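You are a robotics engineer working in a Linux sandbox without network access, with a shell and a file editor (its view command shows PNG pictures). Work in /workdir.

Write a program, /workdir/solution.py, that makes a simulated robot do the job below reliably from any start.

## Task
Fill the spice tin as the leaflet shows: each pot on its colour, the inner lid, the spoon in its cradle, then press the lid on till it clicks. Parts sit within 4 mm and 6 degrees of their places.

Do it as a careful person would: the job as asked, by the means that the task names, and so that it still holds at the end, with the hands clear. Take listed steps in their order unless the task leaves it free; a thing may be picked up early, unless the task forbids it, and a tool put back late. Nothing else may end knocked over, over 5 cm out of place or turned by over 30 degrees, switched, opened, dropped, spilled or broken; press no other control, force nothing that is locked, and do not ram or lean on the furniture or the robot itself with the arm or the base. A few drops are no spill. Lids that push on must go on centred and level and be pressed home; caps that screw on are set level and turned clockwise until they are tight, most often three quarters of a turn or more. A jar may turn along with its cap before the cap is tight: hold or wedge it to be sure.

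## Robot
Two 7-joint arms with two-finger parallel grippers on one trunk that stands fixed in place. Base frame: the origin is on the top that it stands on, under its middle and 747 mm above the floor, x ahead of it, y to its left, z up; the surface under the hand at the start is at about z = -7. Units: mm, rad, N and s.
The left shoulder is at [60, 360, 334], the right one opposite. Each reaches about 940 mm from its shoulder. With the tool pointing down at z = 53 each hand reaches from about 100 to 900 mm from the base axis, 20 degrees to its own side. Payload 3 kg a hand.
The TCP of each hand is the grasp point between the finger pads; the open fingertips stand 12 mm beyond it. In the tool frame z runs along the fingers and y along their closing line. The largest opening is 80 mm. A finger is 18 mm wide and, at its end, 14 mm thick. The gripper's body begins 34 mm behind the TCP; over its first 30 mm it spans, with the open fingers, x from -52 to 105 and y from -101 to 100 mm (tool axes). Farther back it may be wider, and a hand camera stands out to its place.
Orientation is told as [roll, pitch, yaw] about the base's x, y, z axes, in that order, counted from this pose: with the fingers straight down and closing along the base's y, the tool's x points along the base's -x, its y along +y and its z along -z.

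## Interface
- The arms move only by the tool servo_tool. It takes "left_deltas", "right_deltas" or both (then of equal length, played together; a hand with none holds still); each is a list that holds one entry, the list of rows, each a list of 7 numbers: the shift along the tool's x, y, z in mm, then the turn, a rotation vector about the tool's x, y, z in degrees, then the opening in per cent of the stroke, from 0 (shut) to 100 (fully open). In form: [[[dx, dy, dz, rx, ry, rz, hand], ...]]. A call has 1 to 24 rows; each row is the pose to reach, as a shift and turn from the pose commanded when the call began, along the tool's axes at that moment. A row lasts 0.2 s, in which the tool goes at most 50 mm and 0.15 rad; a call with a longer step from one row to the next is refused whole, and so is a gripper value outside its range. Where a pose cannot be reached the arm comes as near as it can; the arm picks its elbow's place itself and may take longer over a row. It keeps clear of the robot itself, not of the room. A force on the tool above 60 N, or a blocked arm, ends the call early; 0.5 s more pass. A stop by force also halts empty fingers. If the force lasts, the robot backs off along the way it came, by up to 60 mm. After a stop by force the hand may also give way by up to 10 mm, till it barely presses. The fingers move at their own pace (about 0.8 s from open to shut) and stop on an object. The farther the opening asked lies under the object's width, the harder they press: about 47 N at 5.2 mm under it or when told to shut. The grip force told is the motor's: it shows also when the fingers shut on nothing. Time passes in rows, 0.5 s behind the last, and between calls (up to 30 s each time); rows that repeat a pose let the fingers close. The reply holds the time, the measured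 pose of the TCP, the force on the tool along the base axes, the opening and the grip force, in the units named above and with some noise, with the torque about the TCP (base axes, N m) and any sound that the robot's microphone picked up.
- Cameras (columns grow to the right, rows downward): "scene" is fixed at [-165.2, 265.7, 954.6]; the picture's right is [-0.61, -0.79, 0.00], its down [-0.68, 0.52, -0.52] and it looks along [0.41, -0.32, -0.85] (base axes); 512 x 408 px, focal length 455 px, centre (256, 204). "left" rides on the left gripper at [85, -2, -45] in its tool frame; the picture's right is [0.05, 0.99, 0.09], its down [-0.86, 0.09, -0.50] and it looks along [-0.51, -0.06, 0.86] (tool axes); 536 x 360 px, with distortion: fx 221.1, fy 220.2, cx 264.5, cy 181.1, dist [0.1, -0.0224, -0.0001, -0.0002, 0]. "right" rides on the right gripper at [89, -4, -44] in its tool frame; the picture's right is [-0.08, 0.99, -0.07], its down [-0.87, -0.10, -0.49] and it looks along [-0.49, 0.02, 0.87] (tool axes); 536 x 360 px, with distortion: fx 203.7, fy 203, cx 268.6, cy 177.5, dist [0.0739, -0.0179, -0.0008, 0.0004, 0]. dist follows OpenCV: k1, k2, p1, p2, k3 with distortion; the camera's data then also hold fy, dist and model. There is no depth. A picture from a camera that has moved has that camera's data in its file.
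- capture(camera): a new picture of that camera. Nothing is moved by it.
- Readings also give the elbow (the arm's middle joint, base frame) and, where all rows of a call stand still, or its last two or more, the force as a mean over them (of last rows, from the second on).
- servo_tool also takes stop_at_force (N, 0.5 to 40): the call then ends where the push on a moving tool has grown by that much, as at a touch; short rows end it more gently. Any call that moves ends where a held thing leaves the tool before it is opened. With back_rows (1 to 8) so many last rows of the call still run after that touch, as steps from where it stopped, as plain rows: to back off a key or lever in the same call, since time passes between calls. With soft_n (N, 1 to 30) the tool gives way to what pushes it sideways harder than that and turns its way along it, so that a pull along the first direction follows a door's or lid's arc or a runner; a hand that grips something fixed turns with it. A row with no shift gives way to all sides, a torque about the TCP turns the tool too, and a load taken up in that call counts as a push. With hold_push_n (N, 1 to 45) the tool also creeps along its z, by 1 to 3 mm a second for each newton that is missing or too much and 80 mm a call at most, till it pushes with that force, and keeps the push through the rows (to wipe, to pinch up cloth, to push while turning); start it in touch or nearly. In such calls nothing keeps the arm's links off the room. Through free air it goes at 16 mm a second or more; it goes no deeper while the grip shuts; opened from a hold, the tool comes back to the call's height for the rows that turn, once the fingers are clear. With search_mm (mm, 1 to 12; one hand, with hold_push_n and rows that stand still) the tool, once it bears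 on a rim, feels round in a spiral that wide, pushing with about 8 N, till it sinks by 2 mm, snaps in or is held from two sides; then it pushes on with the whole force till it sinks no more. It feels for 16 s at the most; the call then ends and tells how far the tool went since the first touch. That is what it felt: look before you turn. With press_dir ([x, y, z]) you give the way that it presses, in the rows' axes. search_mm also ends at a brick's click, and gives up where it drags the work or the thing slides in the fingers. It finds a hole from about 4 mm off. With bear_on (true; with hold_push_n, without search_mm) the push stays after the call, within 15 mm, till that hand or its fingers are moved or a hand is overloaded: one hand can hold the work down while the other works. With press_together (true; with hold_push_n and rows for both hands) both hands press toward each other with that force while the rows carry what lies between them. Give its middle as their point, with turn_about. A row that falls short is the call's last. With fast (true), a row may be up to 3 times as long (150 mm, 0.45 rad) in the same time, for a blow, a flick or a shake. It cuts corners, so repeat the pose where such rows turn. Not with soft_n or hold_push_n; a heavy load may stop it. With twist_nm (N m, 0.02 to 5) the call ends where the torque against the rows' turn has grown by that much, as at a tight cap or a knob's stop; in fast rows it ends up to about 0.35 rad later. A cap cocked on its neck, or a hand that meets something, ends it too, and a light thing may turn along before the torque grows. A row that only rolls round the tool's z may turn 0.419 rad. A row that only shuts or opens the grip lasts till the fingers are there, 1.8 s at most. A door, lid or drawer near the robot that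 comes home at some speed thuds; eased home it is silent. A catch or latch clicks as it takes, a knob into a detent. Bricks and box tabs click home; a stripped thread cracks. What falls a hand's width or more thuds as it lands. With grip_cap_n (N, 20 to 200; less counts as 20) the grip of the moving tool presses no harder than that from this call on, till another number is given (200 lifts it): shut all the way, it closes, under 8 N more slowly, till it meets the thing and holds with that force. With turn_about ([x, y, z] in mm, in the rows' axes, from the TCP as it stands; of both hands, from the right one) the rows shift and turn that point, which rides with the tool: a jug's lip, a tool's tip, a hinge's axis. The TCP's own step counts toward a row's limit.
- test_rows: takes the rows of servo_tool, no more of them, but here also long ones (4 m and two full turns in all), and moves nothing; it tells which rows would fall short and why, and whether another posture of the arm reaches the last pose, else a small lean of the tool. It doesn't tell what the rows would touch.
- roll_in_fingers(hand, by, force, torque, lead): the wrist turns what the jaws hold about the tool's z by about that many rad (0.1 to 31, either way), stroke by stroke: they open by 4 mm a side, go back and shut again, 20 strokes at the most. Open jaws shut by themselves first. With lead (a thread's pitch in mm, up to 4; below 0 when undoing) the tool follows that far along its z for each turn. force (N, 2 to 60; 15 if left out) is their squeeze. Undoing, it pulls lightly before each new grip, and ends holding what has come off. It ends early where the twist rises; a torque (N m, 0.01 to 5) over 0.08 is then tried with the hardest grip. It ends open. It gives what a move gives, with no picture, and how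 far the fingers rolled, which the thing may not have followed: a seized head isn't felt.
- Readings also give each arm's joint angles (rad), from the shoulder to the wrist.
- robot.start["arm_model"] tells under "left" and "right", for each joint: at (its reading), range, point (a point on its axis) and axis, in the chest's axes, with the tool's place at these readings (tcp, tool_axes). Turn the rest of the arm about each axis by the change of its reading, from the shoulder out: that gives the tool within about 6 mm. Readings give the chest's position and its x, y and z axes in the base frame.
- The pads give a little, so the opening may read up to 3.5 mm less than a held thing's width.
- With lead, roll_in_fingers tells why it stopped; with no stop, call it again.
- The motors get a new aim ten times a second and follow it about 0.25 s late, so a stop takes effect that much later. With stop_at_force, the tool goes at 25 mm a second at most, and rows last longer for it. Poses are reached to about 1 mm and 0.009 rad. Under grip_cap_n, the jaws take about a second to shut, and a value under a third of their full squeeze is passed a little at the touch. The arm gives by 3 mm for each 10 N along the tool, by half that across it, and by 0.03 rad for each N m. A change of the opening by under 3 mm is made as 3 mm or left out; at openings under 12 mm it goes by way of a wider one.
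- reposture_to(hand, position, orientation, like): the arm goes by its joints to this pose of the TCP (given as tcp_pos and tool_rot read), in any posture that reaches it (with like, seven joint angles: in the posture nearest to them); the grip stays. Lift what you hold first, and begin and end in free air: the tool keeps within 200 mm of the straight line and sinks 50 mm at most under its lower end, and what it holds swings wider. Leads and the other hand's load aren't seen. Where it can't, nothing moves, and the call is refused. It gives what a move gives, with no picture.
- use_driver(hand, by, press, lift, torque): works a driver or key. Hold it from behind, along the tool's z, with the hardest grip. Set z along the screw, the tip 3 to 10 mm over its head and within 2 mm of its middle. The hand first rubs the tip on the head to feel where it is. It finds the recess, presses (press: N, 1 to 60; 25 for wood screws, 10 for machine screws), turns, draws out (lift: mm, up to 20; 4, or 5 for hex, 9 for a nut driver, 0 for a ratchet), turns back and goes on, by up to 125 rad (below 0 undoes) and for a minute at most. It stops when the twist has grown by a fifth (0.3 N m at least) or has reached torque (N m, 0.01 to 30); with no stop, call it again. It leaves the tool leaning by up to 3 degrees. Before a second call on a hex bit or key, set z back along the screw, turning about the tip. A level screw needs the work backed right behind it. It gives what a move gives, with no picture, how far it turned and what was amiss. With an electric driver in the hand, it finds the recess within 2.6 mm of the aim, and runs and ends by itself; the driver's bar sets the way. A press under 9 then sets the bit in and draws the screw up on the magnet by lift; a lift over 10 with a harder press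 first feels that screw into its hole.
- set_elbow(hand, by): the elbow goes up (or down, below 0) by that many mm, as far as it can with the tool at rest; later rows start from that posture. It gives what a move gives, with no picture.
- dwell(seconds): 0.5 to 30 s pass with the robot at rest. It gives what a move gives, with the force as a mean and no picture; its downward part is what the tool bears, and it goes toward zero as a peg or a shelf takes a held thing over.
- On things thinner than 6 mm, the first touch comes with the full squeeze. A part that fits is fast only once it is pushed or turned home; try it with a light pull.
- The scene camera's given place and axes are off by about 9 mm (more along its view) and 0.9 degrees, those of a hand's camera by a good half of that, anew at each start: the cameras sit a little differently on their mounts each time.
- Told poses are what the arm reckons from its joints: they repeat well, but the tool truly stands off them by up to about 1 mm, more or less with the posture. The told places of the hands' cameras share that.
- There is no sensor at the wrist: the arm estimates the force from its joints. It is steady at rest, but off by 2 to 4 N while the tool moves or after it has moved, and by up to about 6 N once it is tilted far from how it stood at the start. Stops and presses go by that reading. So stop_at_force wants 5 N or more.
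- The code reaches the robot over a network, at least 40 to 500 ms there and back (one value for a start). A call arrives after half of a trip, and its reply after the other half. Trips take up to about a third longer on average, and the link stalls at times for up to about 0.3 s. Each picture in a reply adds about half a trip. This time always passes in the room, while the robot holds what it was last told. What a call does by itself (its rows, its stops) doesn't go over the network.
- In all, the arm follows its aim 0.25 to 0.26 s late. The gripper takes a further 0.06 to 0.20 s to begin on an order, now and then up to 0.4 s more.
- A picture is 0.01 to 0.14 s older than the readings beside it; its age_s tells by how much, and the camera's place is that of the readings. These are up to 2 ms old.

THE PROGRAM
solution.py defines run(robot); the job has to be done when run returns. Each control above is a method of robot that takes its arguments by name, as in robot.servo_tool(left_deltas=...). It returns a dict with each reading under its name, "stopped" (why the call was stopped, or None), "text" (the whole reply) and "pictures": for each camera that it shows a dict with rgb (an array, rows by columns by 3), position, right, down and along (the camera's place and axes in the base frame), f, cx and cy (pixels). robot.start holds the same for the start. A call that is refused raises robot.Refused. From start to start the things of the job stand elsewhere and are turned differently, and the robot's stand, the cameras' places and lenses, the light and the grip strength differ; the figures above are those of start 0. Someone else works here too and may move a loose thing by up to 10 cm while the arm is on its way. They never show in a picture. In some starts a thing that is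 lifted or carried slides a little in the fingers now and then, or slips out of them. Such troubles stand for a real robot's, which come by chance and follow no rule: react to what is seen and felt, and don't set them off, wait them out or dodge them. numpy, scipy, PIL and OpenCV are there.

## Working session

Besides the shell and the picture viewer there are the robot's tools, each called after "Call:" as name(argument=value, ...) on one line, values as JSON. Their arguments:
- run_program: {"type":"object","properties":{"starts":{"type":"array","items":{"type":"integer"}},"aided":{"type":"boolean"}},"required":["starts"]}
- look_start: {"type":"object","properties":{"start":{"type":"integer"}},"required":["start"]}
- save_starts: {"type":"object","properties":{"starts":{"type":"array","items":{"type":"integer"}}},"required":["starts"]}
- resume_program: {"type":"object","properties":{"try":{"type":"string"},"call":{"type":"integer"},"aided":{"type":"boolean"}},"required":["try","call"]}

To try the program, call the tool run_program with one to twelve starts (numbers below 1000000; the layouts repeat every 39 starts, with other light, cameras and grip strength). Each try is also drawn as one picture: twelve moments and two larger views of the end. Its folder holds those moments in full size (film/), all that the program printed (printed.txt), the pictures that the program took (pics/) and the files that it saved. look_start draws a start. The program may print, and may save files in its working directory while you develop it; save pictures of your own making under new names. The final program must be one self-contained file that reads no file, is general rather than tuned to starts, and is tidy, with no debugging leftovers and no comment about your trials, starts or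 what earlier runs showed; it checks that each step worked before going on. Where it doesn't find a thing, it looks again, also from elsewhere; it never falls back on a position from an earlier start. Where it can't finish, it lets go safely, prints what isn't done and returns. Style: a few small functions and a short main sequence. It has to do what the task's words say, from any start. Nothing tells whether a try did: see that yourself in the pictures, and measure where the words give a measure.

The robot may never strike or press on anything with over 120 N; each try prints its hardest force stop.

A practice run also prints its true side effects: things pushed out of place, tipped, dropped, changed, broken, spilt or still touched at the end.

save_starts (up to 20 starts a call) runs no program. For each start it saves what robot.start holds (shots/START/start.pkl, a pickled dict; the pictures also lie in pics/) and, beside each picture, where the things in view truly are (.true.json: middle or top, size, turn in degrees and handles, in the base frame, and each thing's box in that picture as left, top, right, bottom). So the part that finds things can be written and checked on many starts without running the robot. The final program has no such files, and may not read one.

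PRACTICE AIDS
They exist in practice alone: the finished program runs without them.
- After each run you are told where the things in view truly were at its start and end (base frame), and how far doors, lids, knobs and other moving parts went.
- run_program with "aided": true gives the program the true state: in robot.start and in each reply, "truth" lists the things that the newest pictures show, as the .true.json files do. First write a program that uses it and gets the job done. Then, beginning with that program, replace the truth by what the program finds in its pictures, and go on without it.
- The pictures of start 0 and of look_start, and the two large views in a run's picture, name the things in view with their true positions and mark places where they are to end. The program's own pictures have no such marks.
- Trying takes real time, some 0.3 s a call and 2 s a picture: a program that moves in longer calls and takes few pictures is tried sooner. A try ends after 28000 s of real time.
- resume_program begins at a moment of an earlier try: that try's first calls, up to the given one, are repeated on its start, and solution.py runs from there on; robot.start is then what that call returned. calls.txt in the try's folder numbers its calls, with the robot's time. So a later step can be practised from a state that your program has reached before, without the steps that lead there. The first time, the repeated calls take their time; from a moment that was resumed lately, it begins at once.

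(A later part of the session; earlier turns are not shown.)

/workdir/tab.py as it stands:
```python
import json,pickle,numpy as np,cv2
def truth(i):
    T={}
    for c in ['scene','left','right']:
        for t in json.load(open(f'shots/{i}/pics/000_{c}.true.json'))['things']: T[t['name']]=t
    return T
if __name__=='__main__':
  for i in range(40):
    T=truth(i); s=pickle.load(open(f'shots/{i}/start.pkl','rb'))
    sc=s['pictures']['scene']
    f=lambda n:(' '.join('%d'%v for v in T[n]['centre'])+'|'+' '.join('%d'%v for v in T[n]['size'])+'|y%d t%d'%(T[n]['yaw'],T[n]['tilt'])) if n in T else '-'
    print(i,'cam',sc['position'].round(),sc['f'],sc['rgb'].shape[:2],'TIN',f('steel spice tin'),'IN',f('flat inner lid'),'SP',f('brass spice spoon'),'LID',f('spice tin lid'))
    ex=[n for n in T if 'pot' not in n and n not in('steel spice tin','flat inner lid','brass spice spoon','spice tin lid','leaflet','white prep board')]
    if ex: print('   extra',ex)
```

View /workdir/tmp/m0.png

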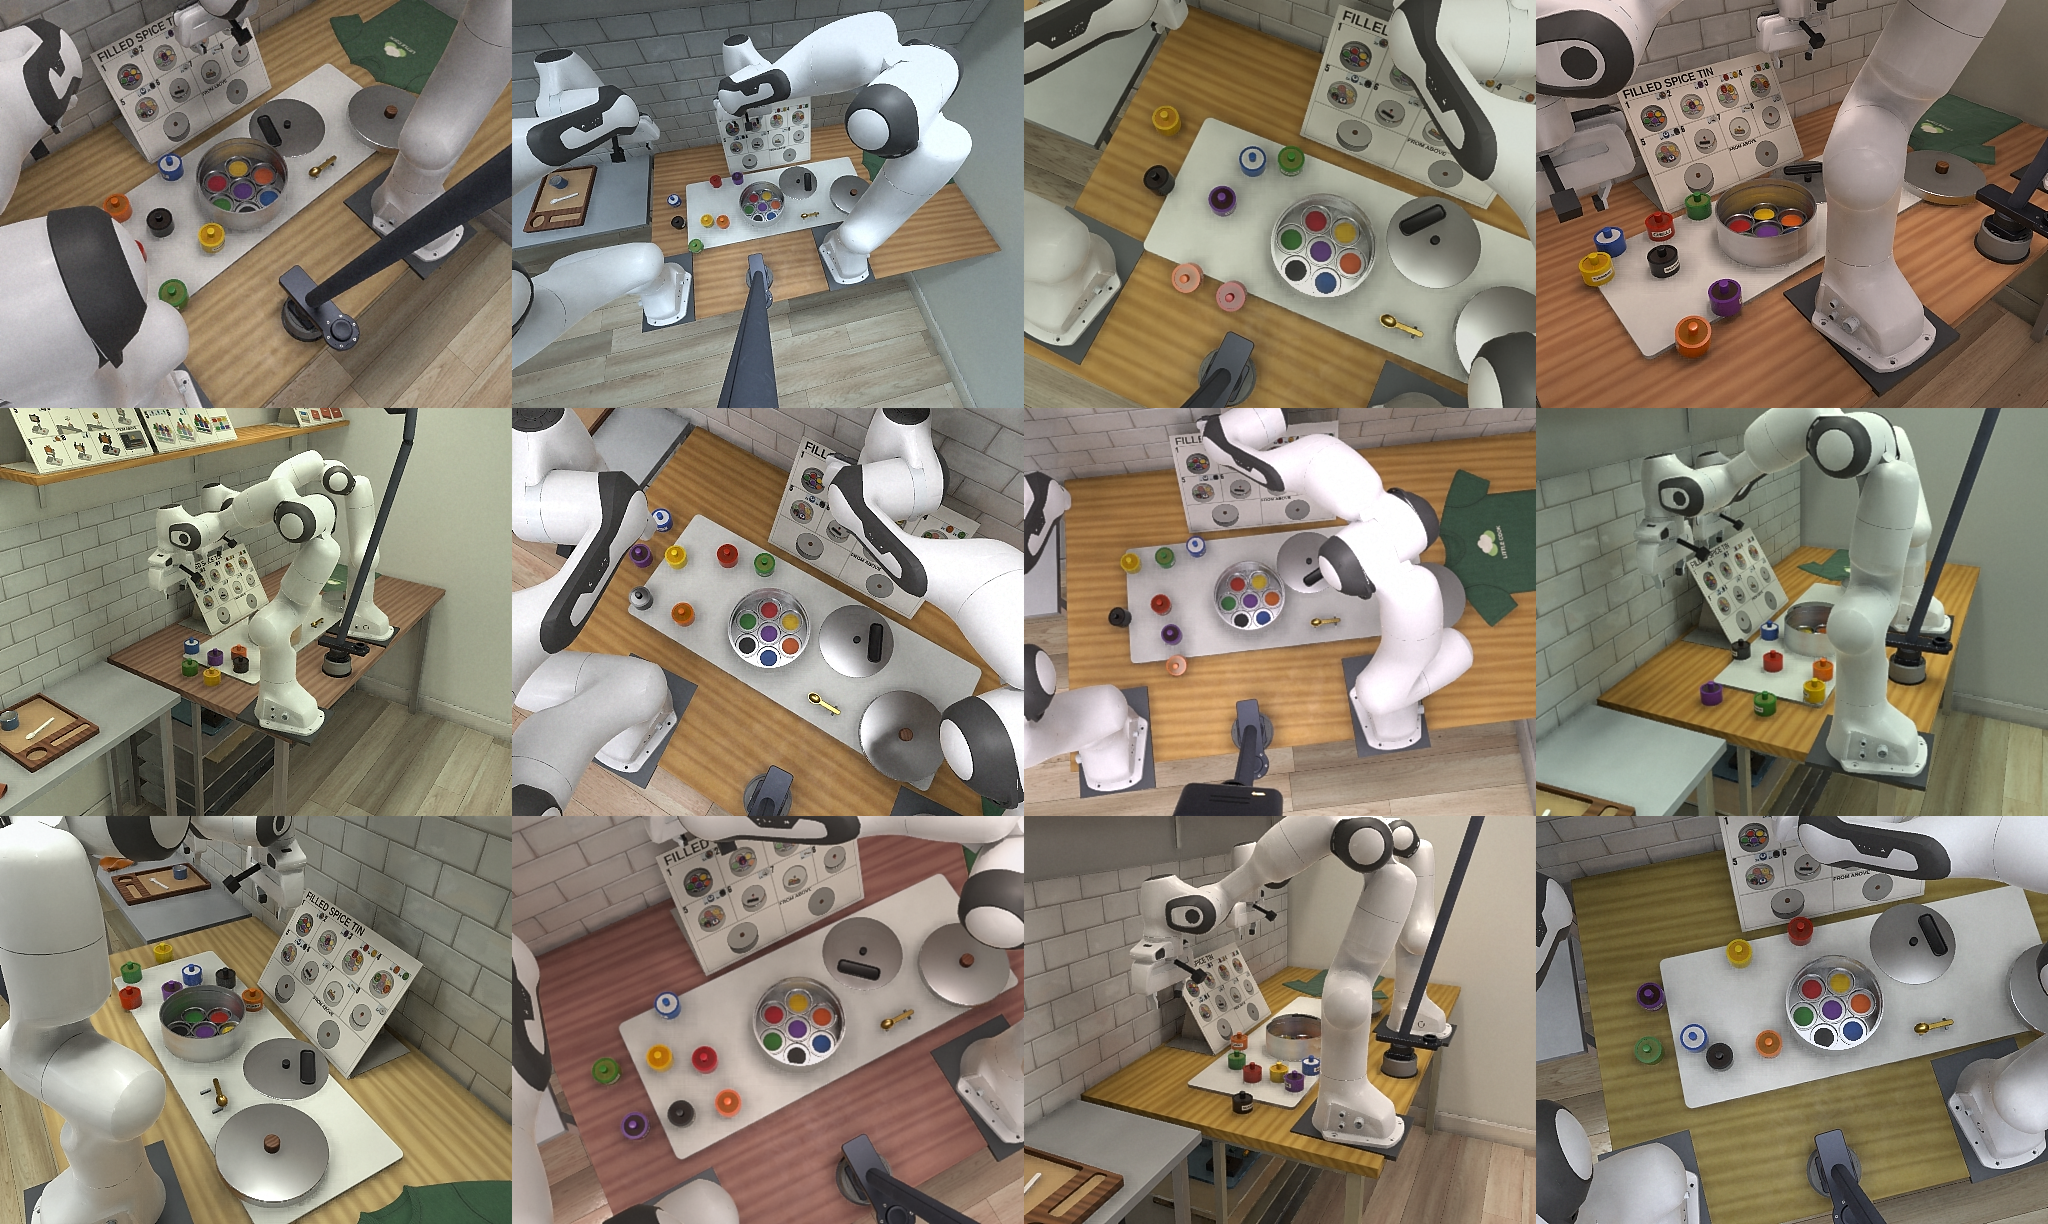

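View /workdir/tmp/m1.png

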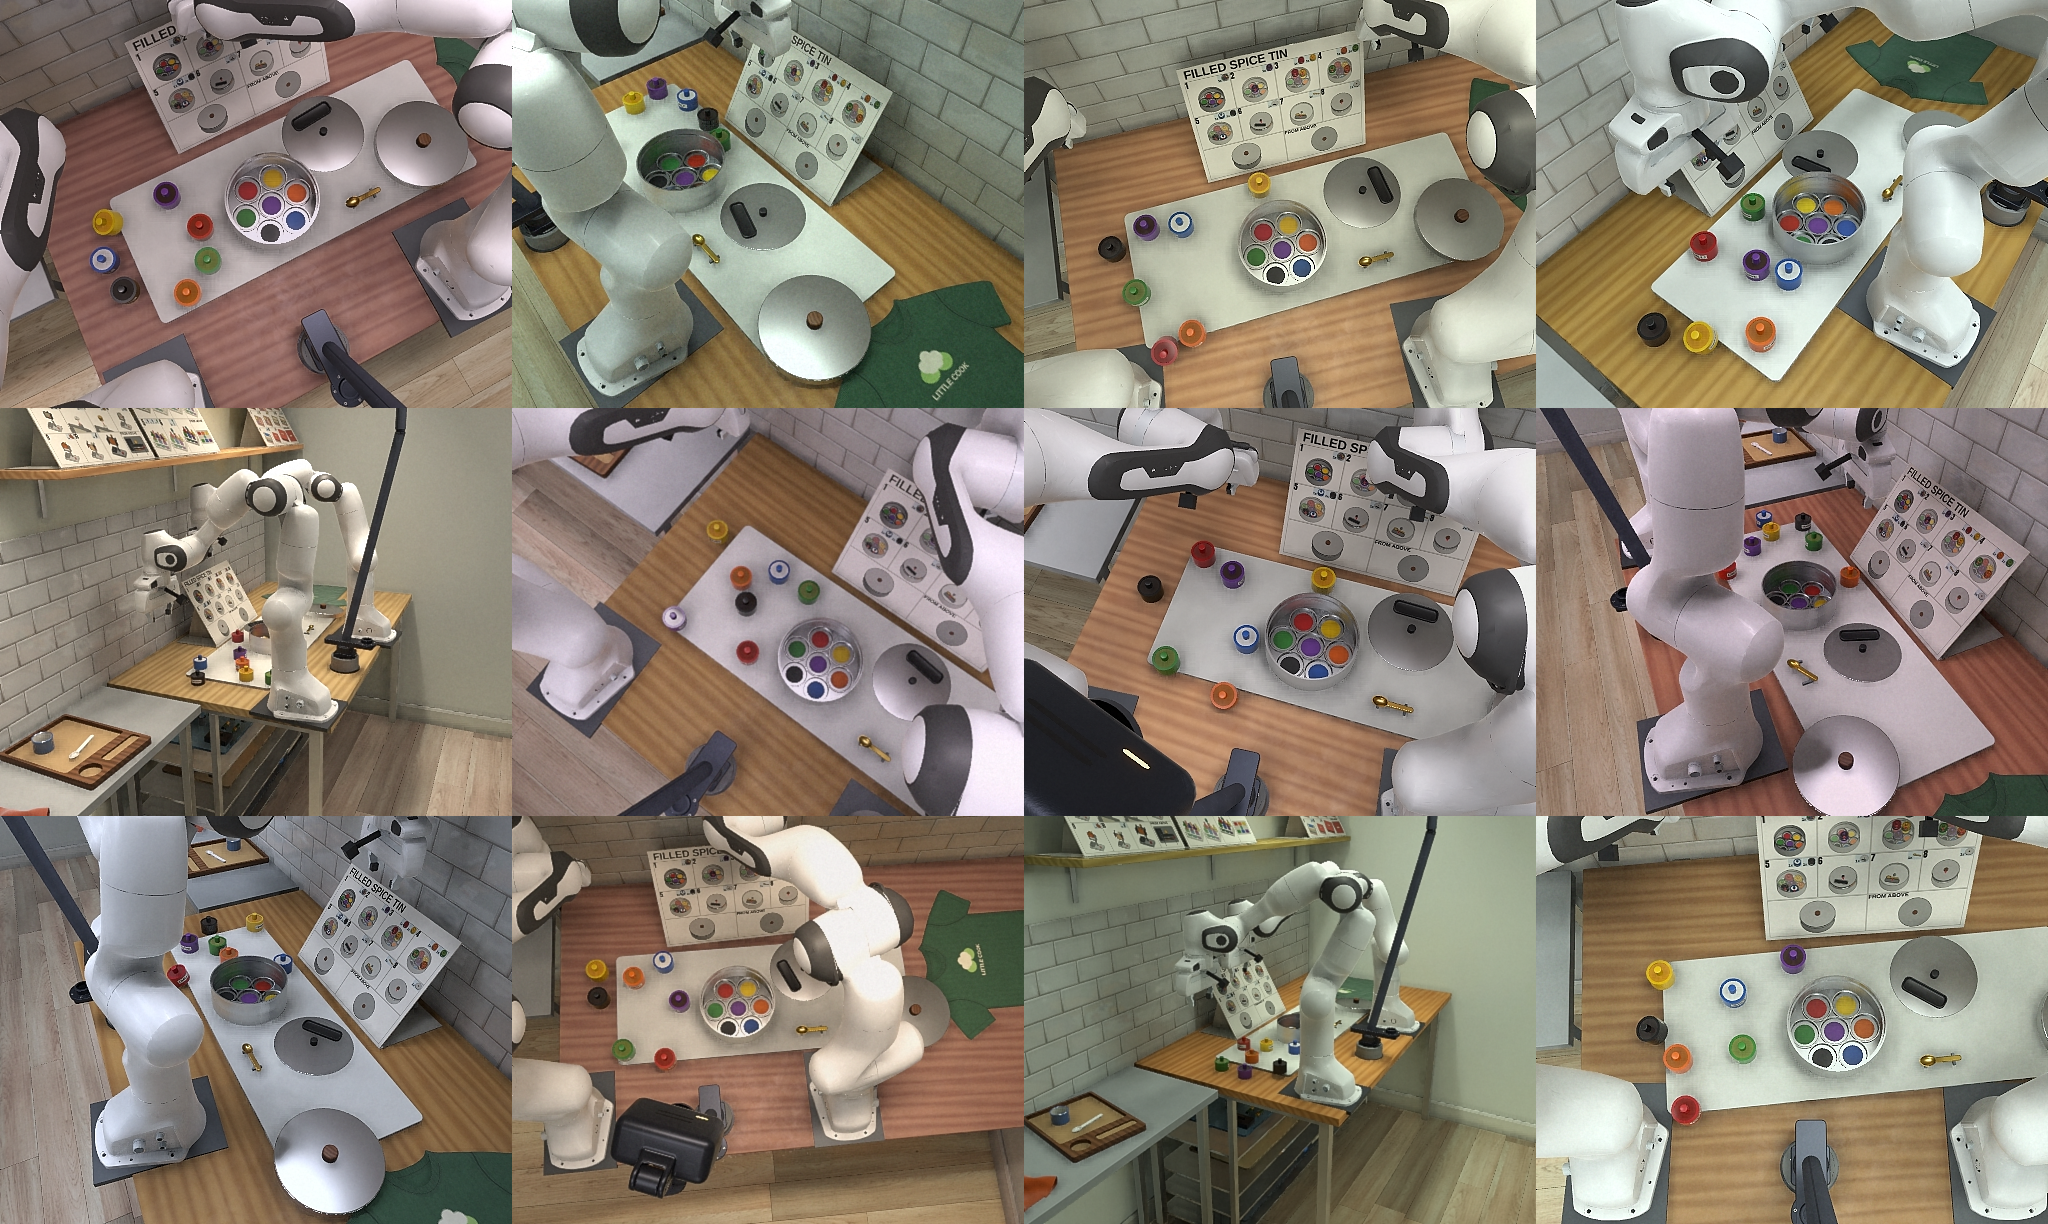

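View /workdir/tmp/m2.png

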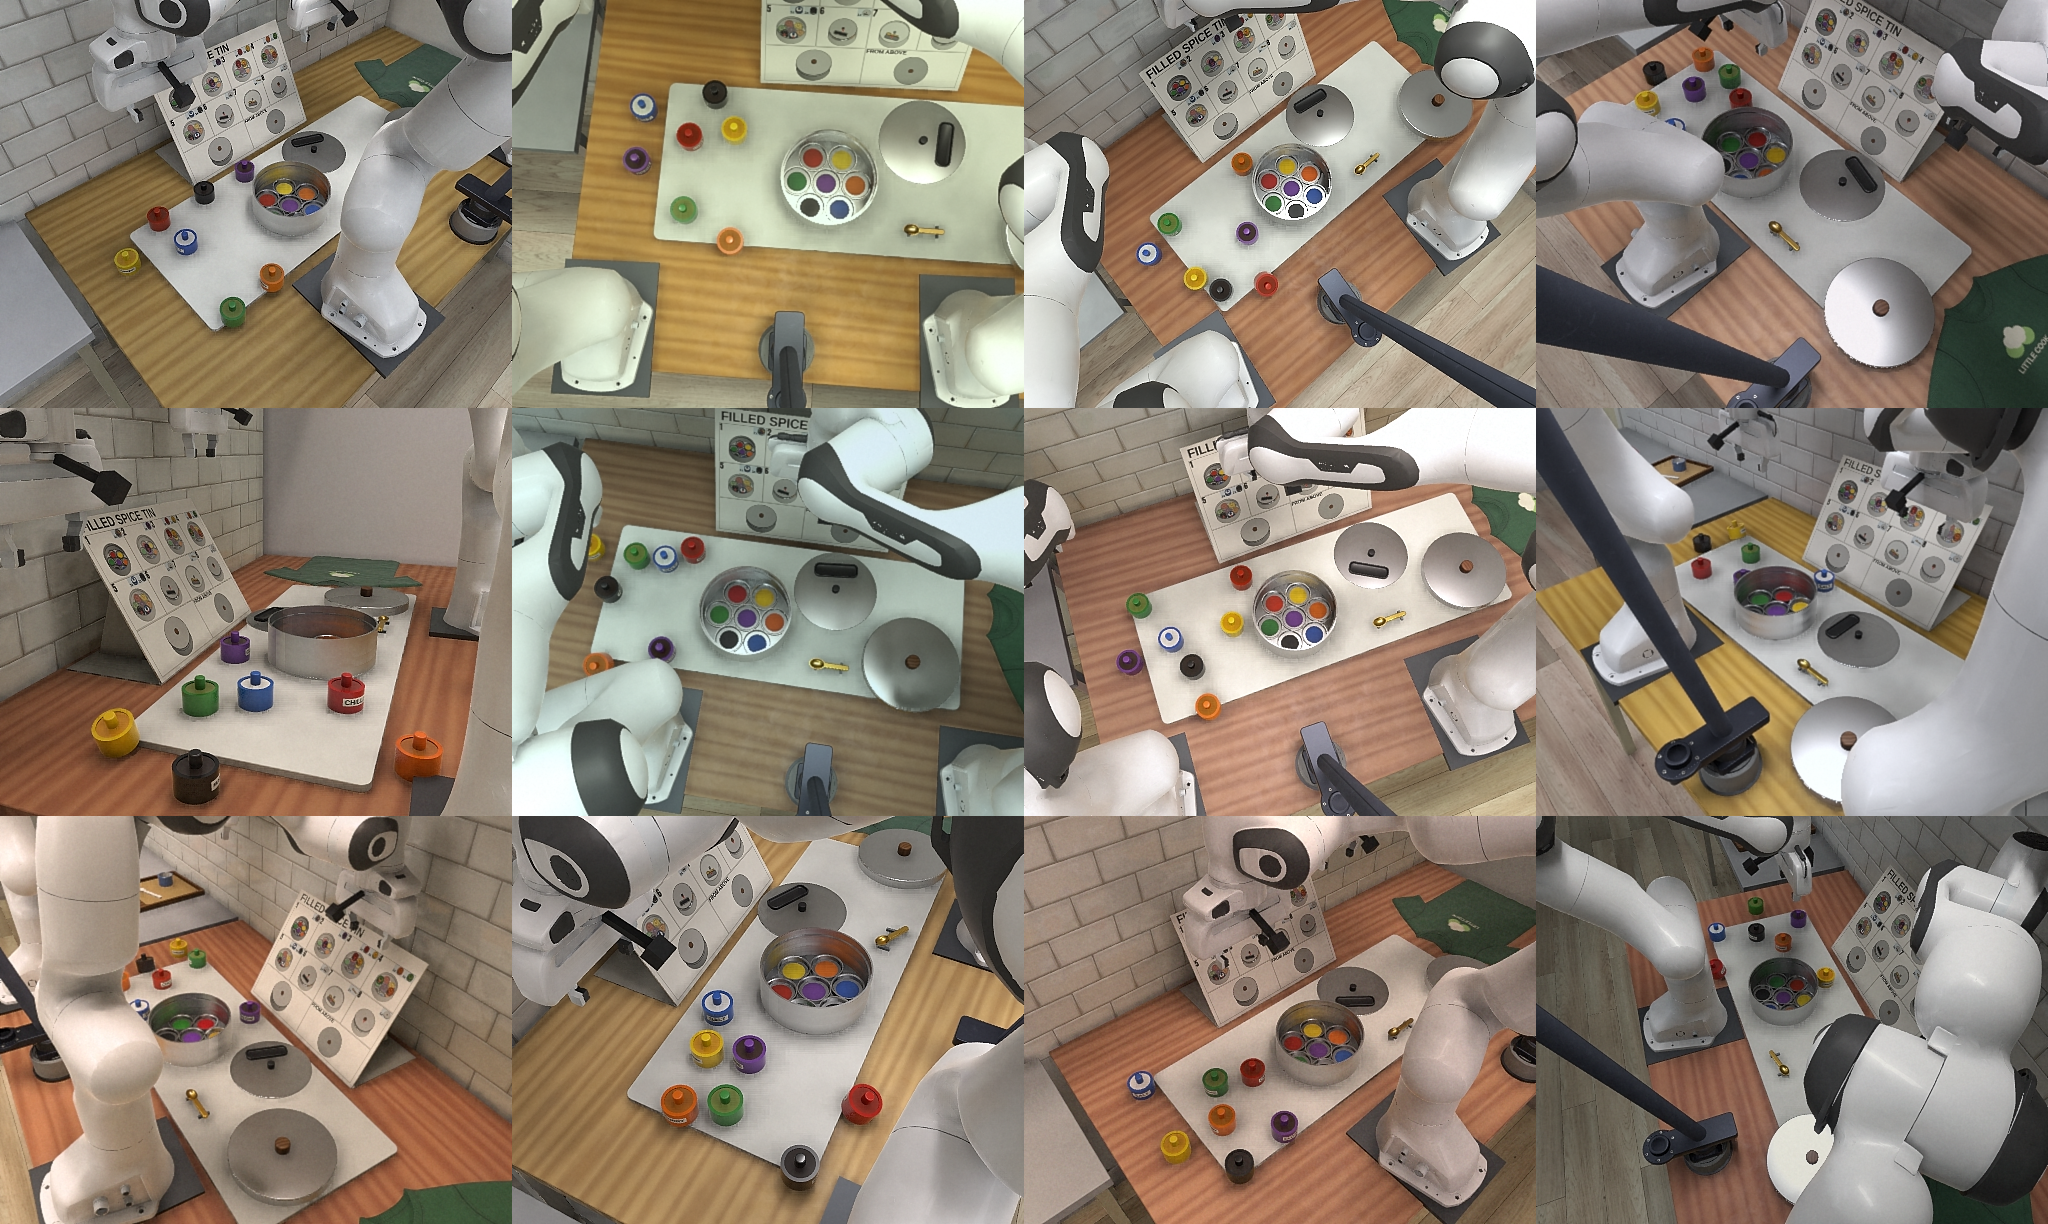

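```bash
cd /workdir && python3 - <<'E'
from tab import *
for i in range(39):
    T=truth(i); s=pickle.load(open(f'shots/{i}/start.pkl','rb'))
    print(i,' '.join('%s(%d,%d,%d%s)'%(n[:3],*T[n]['centre'][:2],T[n]['foot_top_z'][0],' t%d'%T[n]['tilt'] if T[n]['tilt'] else '') for n in T if 'pot' in n),'LF',[int(v) for v in T['leaflet']['centre']] if 'leaflet' in T else '', 'L',np.int32(s['left_tcp_pos']),'R',np.int32(s['right_tcp_pos']))
E
```

```text
0 yel(266,57,5) red(343,222,5) gre(206,200,5) bla(373,127,5) blu(491,21,5) ora(469,185,5) pur(372,312,-7) LF [654, -156, 126] L [474 263 337] R [ 548 -190  270]
1 yel(274,180,3) red(468,125,3) gre(172,235,3) bla(296,309,-9) blu(410,326,-9) ora(256,114,3) pur(465,21,3) LF [612, -151, 124] L [436 319 345] R [543 -59 281]
2 yel(409,351,-4) red(135,57,-5 t17) gre(436,72,8) bla(283,300,-6 t15) blu(402,143,8) ora(130,151,-5 t17) pur(298,160,8) LF [613, -121, 129] L [432 359 352] R [ 558 -115  357]
3 yel(402,720,4) red(455,568,4) gre(474,467,4) bla(346,606,4) blu(467,673,4) ora(146,639,-10 t15) pur(189,554,4) LF [632, 327, 126] L [193 758 301] R [589 113 261]
4 yel(346,306,-9) gre(450,294,-9) bla(294,197,2) blu(527,176,2) ora(343,131,2) pur(401,202,2) LF [619, -202, 124] L [450 361 337] R [580 -58 311]
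5 yel(421,461,11) red(481,344,11) gre(499,248,11) bla(285,486,11) blu(501,553,0) ora(294,371,11) pur(389,550,0) LF [649, 57, 132] L [330 473 357] R [618  69 267]
6 yel(497,271,1) red(367,200,1) gre(500,177,1) bla(350,316,-13 t17) blu(520,89,1) ora(198,174,-14 t17) pur(281,179,1) LF [662, -107, 123] L [536 417 304] R [676 -81 260]
7 yel(207,209,6) red(361,97,6) gre(312,288,-6) bla(474,60,6) blu(439,-83,6) ora(215,101,6) pur(461,287,-6) LF [593, -197, 127] L [551 285 325] R [ 672 -194  261]
8 yel(347,386,-1) red(202,188,11) gre(231,304,11) bla(465,164,11) blu(385,221,11) ora(493,44,11) pur(311,165,11) LF [660, -63, 132] L [495 487 268] R [519   0 314]
9 yel(403,262,9) red(357,180,9) gre(432,374,-3) bla(276,270,9) blu(503,200,9) ora(253,176,9) pur(299,364,-3) LF [639, -114, 130] L [495 454 336] R [655   0 322]
10 yel(291,227,6) red(358,259,6) gre(439,204,6) bla(312,403,-5) blu(226,145,6) ora(500,77,6) pur(230,257,6) LF [648, -61, 128] L [467 481 300] R [553 -76 341]
11 yel(486,67,10) red(501,-73,10) gre(334,300,-2) bla(279,161,10) blu(331,203,10) ora(277,59,10) pur(446,271,-2) LF [628, -167, 131] L [528 420 260] R [ 575 -138  265]
12 yel(454,319,-8 t19) red(350,130,5) gre(274,146,5) bla(296,338,-6) blu(378,355,-6) ora(229,214,5) pur(453,170,5) LF [650, -101, 126] L [500 368 308] R [625 -84 293]
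13 yel(376,242,9) gre(463,-39,9) bla(492,49,9) blu(498,155,9) pur(461,255,9) LF [637, -163, 130] L [502 329 266] R [ 506 -128  320]
14 yel(486,-8,11) red(131,248,-5 t20) gre(267,302,11) bla(383,358,0) blu(414,190,11) ora(159,186,11) pur(419,272,11) LF [644, -80, 132] L [500 387 319] R [ 694 -359  240]
15 yel(314,676,-6 t17) red(454,524,10) gre(443,378,10) bla(400,716,-2) blu(269,466,10) ora(229,600,10) pur(335,490,10) LF [620, 240, 131] L [382 560 349] R [542 103 290]
16 yel(270,260,6) red(481,-54,6) gre(176,247,6) bla(422,338,-5) blu(473,241,6) ora(324,190,6) pur(381,106,6) LF [643, -175, 127] L [516 396 253] R [617 -40 356]
17 yel(462,321,-3) red(251,79,8) gre(453,46,8) bla(345,150,8) blu(456,132,8) ora(392,198,8) pur(221,266,8) LF [627, -181, 129] L [510 353 360] R [ 639 -126  355]
18 yel(497,-72,8) red(510,213,8) gre(238,220,8) bla(402,310,-4) blu(320,64,8) ora(189,80,-8 t15) pur(470,133,8) LF [644, -172, 128] L [506 169 297] R [ 583 -221  266]
19 yel(338,269,2) red(173,135,2) gre(441,183,2) bla(445,288,2) blu(340,357,-10) ora(476,1,2) pur(265,215,2) LF [640, -90, 123] L [521 442 354] R [484  21 257]
20 yel(437,286,8) red(153,96,-7 t18) gre(293,197,8) bla(297,333,-4) blu(449,49,8) ora(311,127,8) pur(214,235,8) LF [640, -86, 129] L [538 330 350] R [627 -94 337]
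21 yel(448,299,-4) red(170,116,8) gre(205,227,8) bla(366,296,-4) blu(453,108,8) ora(412,193,8) pur(330,69,8) LF [613, -109, 129] L [557 327 284] R [ 662 -152  283]
22 yel(356,173,11) red(440,203,11) gre(424,382,0) bla(219,320,11) blu(248,144,11) ora(349,294,11) pur(318,395,0) LF [614, -85, 132] L [419 494 301] R [547  59 270]
23 yel(373,296,7) red(101,230,7) gre(219,127,7) bla(259,310,-8 t17) blu(334,149,7) ora(200,251,7) pur(408,30,7) LF [573, -116, 128] L [537 309 278] R [ 574 -176  283]
24 yel(428,699,-7) red(482,584,5) gre(177,597,5) bla(483,451,5) blu(384,572,5) ora(188,483,5) pur(479,326,5) LF [640, 241, 126] L [433 548 361] R [547  22 282]
25 yel(432,124,6) red(415,214,6) gre(262,215,6) bla(508,168,6) blu(477,316,-5) ora(204,119,6) pur(362,321,-5) LF [646, -133, 127] L [503 414 339] R [639 -57 349]
26 yel(248,263,8) red(137,127,-4 t21) gre(404,247,8) bla(188,226,8) blu(370,331,-3) ora(435,3,8) pur(270,95,8) LF [628, -110, 129] L [482 348 302] R [624 -85 354]
27 yel(236,731,7) red(411,572,7) gre(449,658,7) bla(319,817,-5) blu(228,611,7) ora(439,755,7) pur(352,687,7) LF [620, 346, 128] L [344 451 343] R [484  19 314]
28 yel(522,327,-15 t21) red(263,128,2) gre(459,206,2) bla(389,368,-10) blu(389,166,2) ora(155,246,-10) pur(482,11,2) LF [657, -76, 123] L [563 365 259] R [ 637 -204  358]
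29 yel(454,589,-2) red(476,341,9) gre(443,470,9) bla(351,517,9) blu(445,401,9) ora(174,497,-5 t16) pur(228,364,9) LF [644, 93, 131] L [363 521 336] R [482  55 366]
30 yel(354,90,11) red(460,37,11) gre(468,285,11) bla(285,204,11) blu(364,234,11) ora(189,194,11) pur(345,338,0) LF [637, -127, 132] L [527 415 269] R [517 -73 338]
31 yel(443,630,-5 t19) red(254,515,11) gre(397,490,11) bla(330,643,-1) blu(464,263,11) pur(309,398,11) LF [622, 203, 131] L [422 496 282] R [483  30 292]
32 yel(421,335,-7) red(312,179,4) gre(439,233,4) bla(300,287,-9 t17) blu(213,72,4) ora(208,223,4) pur(451,-66,4) LF [617, -162, 125] L [582 367 330] R [ 636 -238  274]
33 yel(437,162,7) red(166,145,-8 t15) gre(357,243,7) bla(213,286,7) blu(465,76,7) ora(421,274,7) pur(368,141,7) LF [644, -122, 128] L [496 265 290] R [ 616 -114  339]
34 yel(361,738,-7) red(395,508,5) gre(429,587,5) bla(237,670,5) blu(543,712,-7) ora(342,633,5) pur(244,548,5) LF [668, 259, 126] L [408 494 363] R [565  88 330]
35 yel(429,369,9) red(136,506,-5 t17) gre(329,748,-2) bla(293,612,9) blu(175,651,9) ora(358,543,9) pur(439,630,9) LF [609, 294, 130] L [347 460 303] R [604  85 302]
36 yel(192,262,3) red(284,87,3) gre(392,187,3) bla(335,325,-9) blu(444,-12,3) ora(432,272,3) pur(197,144,3) LF [634, -180, 124] L [549 350 284] R [ 663 -167  357]
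37 yel(347,346,-7) red(324,87,4) gre(467,-43,4) bla(191,129,4) blu(221,207,4) ora(424,249,4) pur(357,195,4) LF [633, -206, 126] L [610 334 315] R [ 577 -166  292]
38 yel(235,81,5) red(354,262,5) gre(468,233,5) bla(459,40,5) blu(449,-73,5) ora(351,161,5) pur(249,239,5) LF [606, -191, 126] L [519 322 309] R [ 450 -180  261]
```

```bash
cd /workdir && cat > base.py <<'E'
import numpy as np, cv2, pickle, time
from scipy.spatial.transform import Rotation as Rot
DOWN = np.diag([-1.0, 1.0, -1.0])
def orient(yaw=0., pitch=0., roll=0.):
    return Rot.from_euler('xyz', [roll, pitch, yaw]).as_matrix() @ DOWN
class Arm:
    def __init__(s, robot, side):
        s.robot, s.side = robot, side
        s.grip = 100.
        s.take(robot.start)
    def take(s, r):
        s.r = r
        if s.side+'_tcp_pos' in r:
            s.p = np.array(r[s.side+'_tcp_pos'], float)
            s.R = Rot.from_euler('xyz', r[s.side+'_tool_rot']).as_matrix() @ DOWN
        return r
    def move(s, p, R=None, grip=None, step=45., **kw):
        R = s.R if R is None else R
        if grip is not None: s.grip = grip
        while True:
            d = s.R.T @ (np.array(p, float) - s.p)
            w = Rot.from_matrix(s.R.T @ R).as_rotvec()
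            n = int(max(1, np.ceil(np.linalg.norm(d)/step), np.ceil(np.linalg.norm(w)/0.14)))
            rows = [[*(d*k/n), *np.degrees(w*k/n), s.grip] for k in range(1, min(n,24)+1)]
            r = s.take(s.robot.servo_tool(**{s.side+'_deltas': [[[float(v) for v in q] for q in rows]]}, **kw))
            if n <= 24 or r['stopped']: return r
    def look(s):
        r = s.robot.capture(camera=s.side)
        return r
E
cat base.py > solution.py; cat >> solution.py <<'E'
def run(robot):
    L, R = Arm(robot,'left'), Arm(robot,'right')
    print(robot.start.get('truth'))
    out=[]
    def shot(a,p,yaw=0,pitch=0):
        t=time.time()
        r=a.move(p,orient(yaw,pitch)); print(r['text'], list(r['pictures']), r['stopped'], time.time()-t)
        r=a.look(); print('CAP',list(r.keys()), time.time()-t); out.append(r)
    shot(R,[450,-156,300],0,-0.3)
    shot(R,[560,-60,230],0,-0.5)
    shot(R,[560,-250,230],0,-0.5)
    shot(R,[560,-160,150],0,-0.5)
    shot(R,[420,-82,300],0,0.5)
    shot(R,[380,-82,160],0,0.0)
    shot(R,[470,-303,120],0,0.3)
    shot(R,[300,-284,60],0,0.0)
    shot(R,[280,-535,140],0,0.0)
    R.move([400,-400,300])
    shot(L,[420,200,330],0,0.4)
    shot(L,[266,57,100],0,0)
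    shot(L,[266,57,62],0,0)
    L.move([266,57,200])
    pickle.dump(out,open('shots.pkl','wb'))
E
```

```text
(no output)
```

Call:
run_program(starts=[0], aided=true)

```text
start 0: the program ran to its end; ended at 30 s after 26 calls; force stops 1, the hardest at 73 N; side effects: none; picture: runs/004_start0/film.png
truly, at the start (base frame, mm): yellow spice pot middle [266.0, 57.0, 33.0], turned -82.0 degrees; red spice pot middle [343.0, 222.0, 33.0], turned 108.0 degrees; green spice pot middle [206.0, 200.0, 33.0], turned -145.0 degrees; black spice pot middle [373.0, 127.0, 33.0], turned 120.0 degrees; blue spice pot middle [491.0, 21.0, 33.0], turned -176.0 degrees; orange spice pot middle [469.0, 185.0, 33.0], turned 12.0 degrees; purple spice pot middle [372.0, 312.0, 22.0], turned 144.0 degrees; flat inner lid middle [421.0, -303.0, 14.0], turned 163.0 degrees; brass spice spoon middle [260.0, -284.0, 16.0], turned -88.0 degrees; spice tin lid middle [268.0, -535.0, 25.0], turned 90.0 degrees; leaflet middle [654.0, -156.0, 126.0], turned -88.0 degrees; white prep board middle [362.0, -157.0, 2.0], turned -88.0 degrees; steel spice tin middle [331.0, -82.0, 44.0], turned -88.0 degrees
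truly, at the end (base frame, mm): yellow spice pot middle [266.0, 57.0, 33.0], turned -82.0 degrees; red spice pot middle [343.0, 222.0, 33.0], turned 108.0 degrees; green spice pot middle [206.0, 200.0, 33.0], turned -145.0 degrees; black spice pot middle [373.0, 127.0, 33.0], turned 120.0 degrees; blue spice pot middle [491.0, 21.0, 33.0], turned -176.0 degrees; purple spice pot middle [372.0, 312.0, 22.0], turned 144.0 degrees; flat inner lid middle [387.0, -336.0, 14.0], turned 162.0 degrees; brass spice spoon middle [260.0, -284.0, 16.0], turned -88.0 degrees; spice tin lid middle [268.0, -535.0, 25.0], turned 90.0 degrees; white prep board middle [362.0, -157.0, 2.0], turned -88.0 degrees; steel spice tin middle [332.0, -84.0, 44.0], turned -88.0 degrees; leaflet middle [654.0, -156.0, 126.0], turned -88.0 degrees
rce: [1.0, 1.1, 0.2]
right_torque: [-0.18, 0.13, -0.11]
right_opening: 80.0
right_grip_force: 0.0
right_joint angles: [2.26, 0.927, -1.473, 3.032, 1.585, 0.922, -0.744]
right_elbow: [-40.0, -108.9, 517.1]
left joints allow a turn about the tool's z of: [4.014, -1.745]
chest position: [-0.0, -0.0, 333.9]
chest axes: [[1.0, 0.0, 0.0], [0.0, 1.0, 0.0], [0.0, 0.0, 1.0]] [] None 1.1056649684906006
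CAP ['stopped', 'text', 'taken', 'truth', 'pictures'] 1.725562572479248
clock: 27.3
left_tcp_pos: [264.1, 56.8, 101.1]
left_tool_rot: [-0.002, 0.007, -0.003]
left_force: [-0.9, 1.1, 1.6]
left_torque: [-0.03, -0.05, 0.01]
left_opening: 80.0
left_grip_force: 0.2
left_joint angles: [0.375, 0.005, 0.602, 2.831, 0.012, 0.309, 0.962]
left_elbow: [108.0, 291.0, 650.2]
right_tcp_pos: [304.4, -314.5, 76.8]
right_tool_rot: [0.0, 0.002, 0.0]
right_force: [0.9, 1.3, 0.4]
right_torque: [-0.19, 0.14, -0.08]
right_opening: 80.0
right_grip_force: 0.0
right_joint angles: [2.258, 0.927, -1.473, 3.032, 1.585, 0.92, -0.744]
right_elbow: [-40.0, -108.9, 517.1]
left joints allow a turn about the tool's z of: [4.538, -1.047]
chest position: [-0.0, -0.0, 333.9]
chest axes: [[1.0, 0.0, 0.0], [0.0, 1.0, 0.0], [0.0, 0.0, 1.0]] [] None 1.8955163955688477
CAP ['stopped', 'text', 'taken', 'truth', 'pictures'] 2.5821969509124756
clock: 28.5
left_tcp_pos: [266.3, 55.9, 96.3]
left_tool_rot: [-0.012, 0.005, -0.005]
left_force: [-0.5, 1.6, 0.3]
left_torque: [-0.07, -0.02, -0.06]
left_opening: 79.9
left_grip_force: 0.3
left_joint angles: [0.368, 0.031, 0.593, 2.829, -0.026, 0.279, 0.981]
left_elbow: [117.2, 288.8, 648.0]
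right_tcp_pos: [304.4, -314.3, 76.8]
right_tool_rot: [0.0, 0.002, 0.0]
right_force: [1.5, 1.0, 0.0]
right_torque: [-0.12, 0.21, -0.13]
right_opening: 80.0
right_grip_force: 0.1
right_joint angles: [2.26, 0.927, -1.473, 3.032, 1.585, 0.92, -0.744]
right_elbow: [-40.0, -108.9, 517.1]
left joints allow a turn about the tool's z of: [5.411, -1.047]
chest position: [-0.0, -0.0, 333.9]
chest axes: [[1.0, 0.0, 0.0], [0.0, 1.0, 0.0], [0.0, 0.0, 1.0]]
stops so far: 1, the hardest at 73 N
stopped in row 1 (left hand): the force on the tool passed its limit at 73 N (the readings are from after the stop); the commanded pose is now the measured one [] stopped in row 1 (left hand): the force on the tool passed its limit at 73 N (the readings are from after the stop); the commanded pose is now the measured one 1.3076529502868652
CAP ['stopped', 'text', 'taken', 'truth', 'pictures'] 1.9113924503326416
```

```bash
cd /workdir && ls runs/004_start0 runs/004_start0/pics | head -60; cat runs/004_start0/calls.txt | cut -c1-200 | head -30; grep -E "right_tcp|right_tool|right_joint|stop|short|reach|joints allow" runs/004_start0/printed.txt | cut -c1-260 | grep -v CAP | head -44
```

```text
runs/004_start0:
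calls.txt
film
film.png
pics
printed.txt
shots.pkl
solution.py

runs/004_start0/pics:
000_left.json
000_left.png
000_right.json
000_right.png
000_scene.json
000_scene.png
002_right.json
002_right.png
004_right.json
004_right.png
007_right.json
007_right.png
009_right.json
009_right.png
011_right.json
011_right.png
014_right.json
014_right.png
016_right.json
016_right.png
019_right.json
019_right.png
021_right.json
021_right.png
024_left.json
024_left.png
027_left.json
027_left.png
029_left.json
029_left.png
1 2.0 s servo_tool
2 2.1 s capture
3 4.4 s servo_tool
4 4.5 s capture
5 6.4 s servo_tool
6 6.5 s capture
7 7.8 s servo_tool
8 8.0 s capture
9 11.1 s servo_tool
10 11.3 s capture
11 12.8 s servo_tool
12 12.9 s capture
13 15.6 s servo_tool
14 15.7 s capture
15 20.2 s servo_tool
16 20.3 s capture
17 22.4 s servo_tool
18 22.5 s capture
19 23.7 s servo_tool
20 25.0 s servo_tool
21 25.1 s capture
22 27.3 s servo_tool
23 27.4 s capture
24 28.5 s servo_tool
25 28.6 s capture
26 29.9 s servo_tool
right_tcp_pos: [450.5, -155.7, 300.2]
right_tool_rot: [0.002, -0.299, 0.0]
right_joint angles: [0.295, -0.407, 0.222, 2.658, -0.096, 0.623, 0.581]
right joints allow a turn about the tool's z of: [2.269, -4.887]
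right_tcp_pos: [559.6, -60.9, 230.2]
right_tool_rot: [0.0, -0.496, -0.003]
right_joint angles: [0.133, 0.138, 0.398, 2.306, -0.85, 0.393, 1.264]
right joints allow a turn about the tool's z of: [0.698, -5.061]
right_tcp_pos: [560.4, -249.9, 230.0]
right_tool_rot: [-0.002, -0.506, 0.002]
right_joint angles: [-0.054, -0.054, 0.199, 2.606, -0.62, 0.106, 0.747]
right joints allow a turn about the tool's z of: [1.396, -4.363]
right_tcp_pos: [559.9, -159.4, 149.8]
right_tool_rot: [-0.001, -0.501, 0.003]
right_joint angles: [0.059, 0.237, 0.22, 2.384, -1.365, 0.18, 1.576]
right joints allow a turn about the tool's z of: [0.524, -5.236]
right_tcp_pos: [420.1, -82.7, 300.2]
right_tool_rot: [-0.002, 0.498, 0.0]
right_joint angles: [-0.052, 0.012, 0.602, 2.107, 0.246, 1.461, 0.469]
right joints allow a turn about the tool's z of: [1.571, -4.014]
right_tcp_pos: [380.6, -81.5, 160.0]
right_tool_rot: [0.0, 0.007, -0.005]
right_joint angles: [0.017, -0.059, 0.709, 2.641, 0.08, 0.552, 0.661]
right joints allow a turn about the tool's z of: [1.396, -4.189]
right_tcp_pos: [470.4, -301.1, 120.2]
right_tool_rot: [0.0, 0.298, 0.005]
right_joint angles: [-0.244, 0.155, 0.367, 2.473, -0.026, 0.82, 0.143]
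right joints allow a turn about the tool's z of: [1.92, -4.538]
right_tcp_pos: [299.0, -283.7, 59.7]
right_tool_rot: [0.007, -0.002, 0.002]
right_joint angles: [2.068, 0.323, -1.328, 3.005, 1.419, 0.319, -0.658]
right joints allow a turn about the tool's z of: [2.618, -2.967]
right_tcp_pos: [298.5, -310.8, 67.4]
right_tool_rot: [0.0, 0.002, 0.0]
right_joint angles: [2.217, 0.726, -1.443, 3.03, 1.569, 0.719, -0.756]
right hand out of reach, approached as far as the arm can: row 1 (row 1: joint 4 at its end (1 is at the shoulder); short by 17.0 mm and 0.0 rad)
right joints allow a turn about the tool's z of: [2.793, -2.793]
right_tcp_pos: [304.4, -314.4, 76.8]
right_tool_rot: [-0.002, 0.002, 0.0]
right_joint angles: [2.26, 0.927, -1.473, 3.032, 1.585, 0.922, -0.744]
left joints allow a turn about the tool's z of: [4.014, -1.745]
right_tcp_pos: [304.4, -314.5, 76.8]
right_tool_rot: [0.0, 0.002, 0.0]
right_joint angles: [2.258, 0.927, -1.473, 3.032, 1.585, 0.92, -0.744]
```

View /workdir/runs/004_start0/film.png

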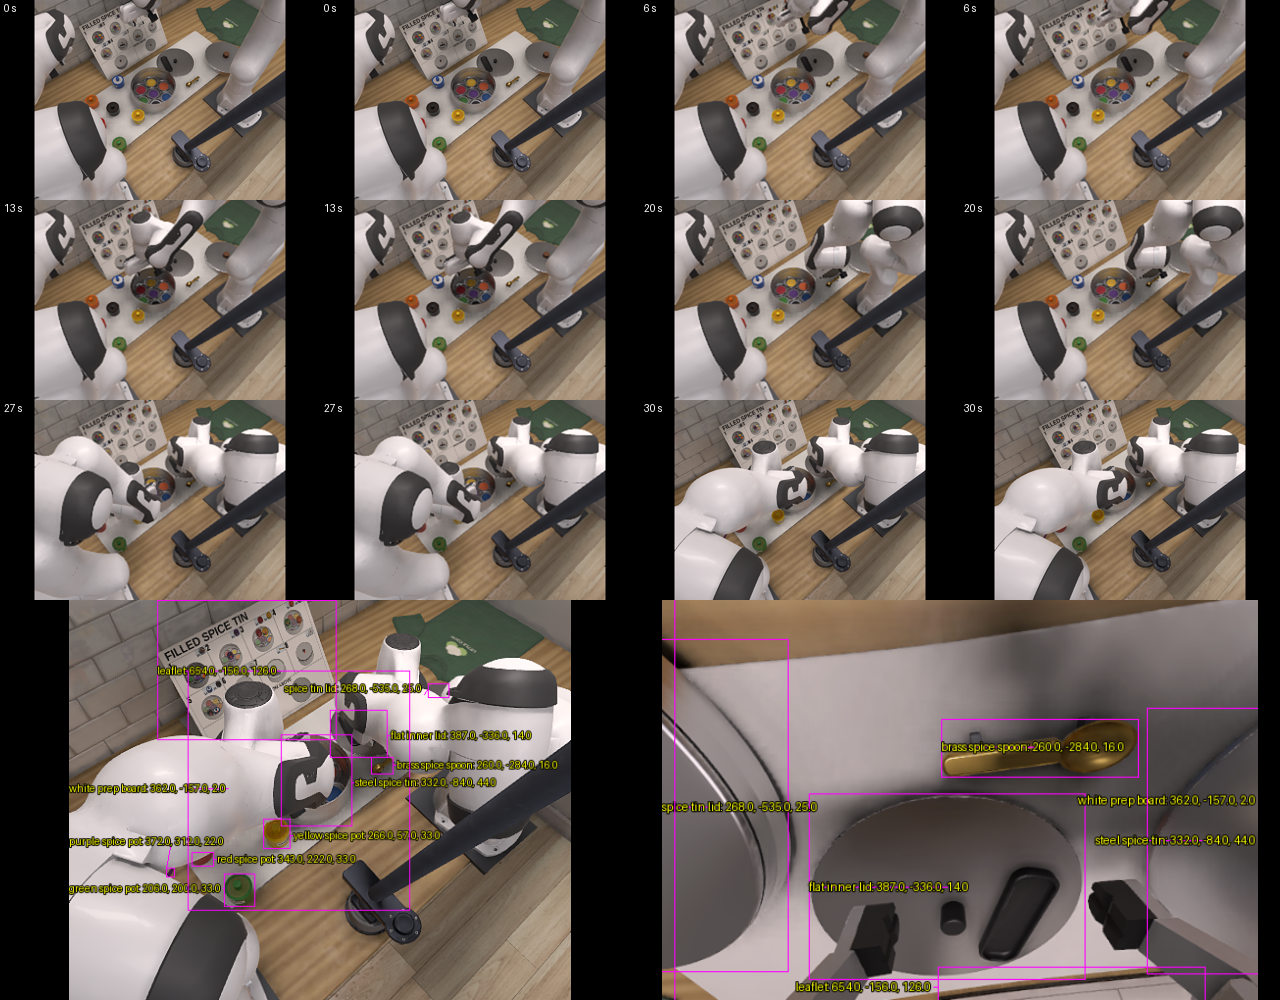

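```bash
cd /workdir && python3 - <<'E'
import pickle,cv2,numpy as np
o=pickle.load(open('runs/004_start0/shots.pkl','rb'))
print(o[0]['text'],o[0]['taken'],str(o[0]['truth'])[:600])
ims=[list(r['pictures'].values())[0]['rgb'][::-1,::-1,::-1] for r in o]
up=lambda i,s=2:cv2.resize(np.ascontiguousarray(i),None,fx=s,fy=s,interpolation=cv2.INTER_CUBIC)
cv2.imwrite('tmp/a.png',np.vstack([np.hstack([up(ims[0]),up(ims[3])]),np.hstack([up(ims[1]),up(ims[2])])]))
cv2.imwrite('tmp/b.png',np.vstack([np.hstack([up(ims[4]),up(ims[5])]),np.hstack([up(ims[6]),up(ims[7])]),np.hstack([up(ims[9]),up(ims[10])])]))
E
```

```text
taken  [{'name': 'yellow spice pot', 'centre': [266.0, 57.0, 33.0], 'size': [59.0, 59.0, 57.0], 'yaw': -82.0, 'tilt': 0, 'foot_top_z': [5.0, 62.0]}, {'name': 'red spice pot', 'centre': [343.0, 222.0, 33.0], 'size': [59.0, 59.0, 57.0], 'yaw': 108.0, 'tilt': 0, 'foot_top_z': [5.0, 62.0]}, {'name': 'green spice pot', 'centre': [206.0, 200.0, 33.0], 'size': [59.0, 59.0, 57.0], 'yaw': -145.0, 'tilt': 0, 'foot_top_z': [5.0, 62.0]}, {'name': 'black spice pot', 'centre': [373.0, 127.0, 33.0], 'size': [59.0, 59.0, 57.0], 'yaw': 120.0, 'tilt': 0, 'foot_top_z': [5.0, 62.0]}, {'name': 'blue spice pot', 'centre':
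```

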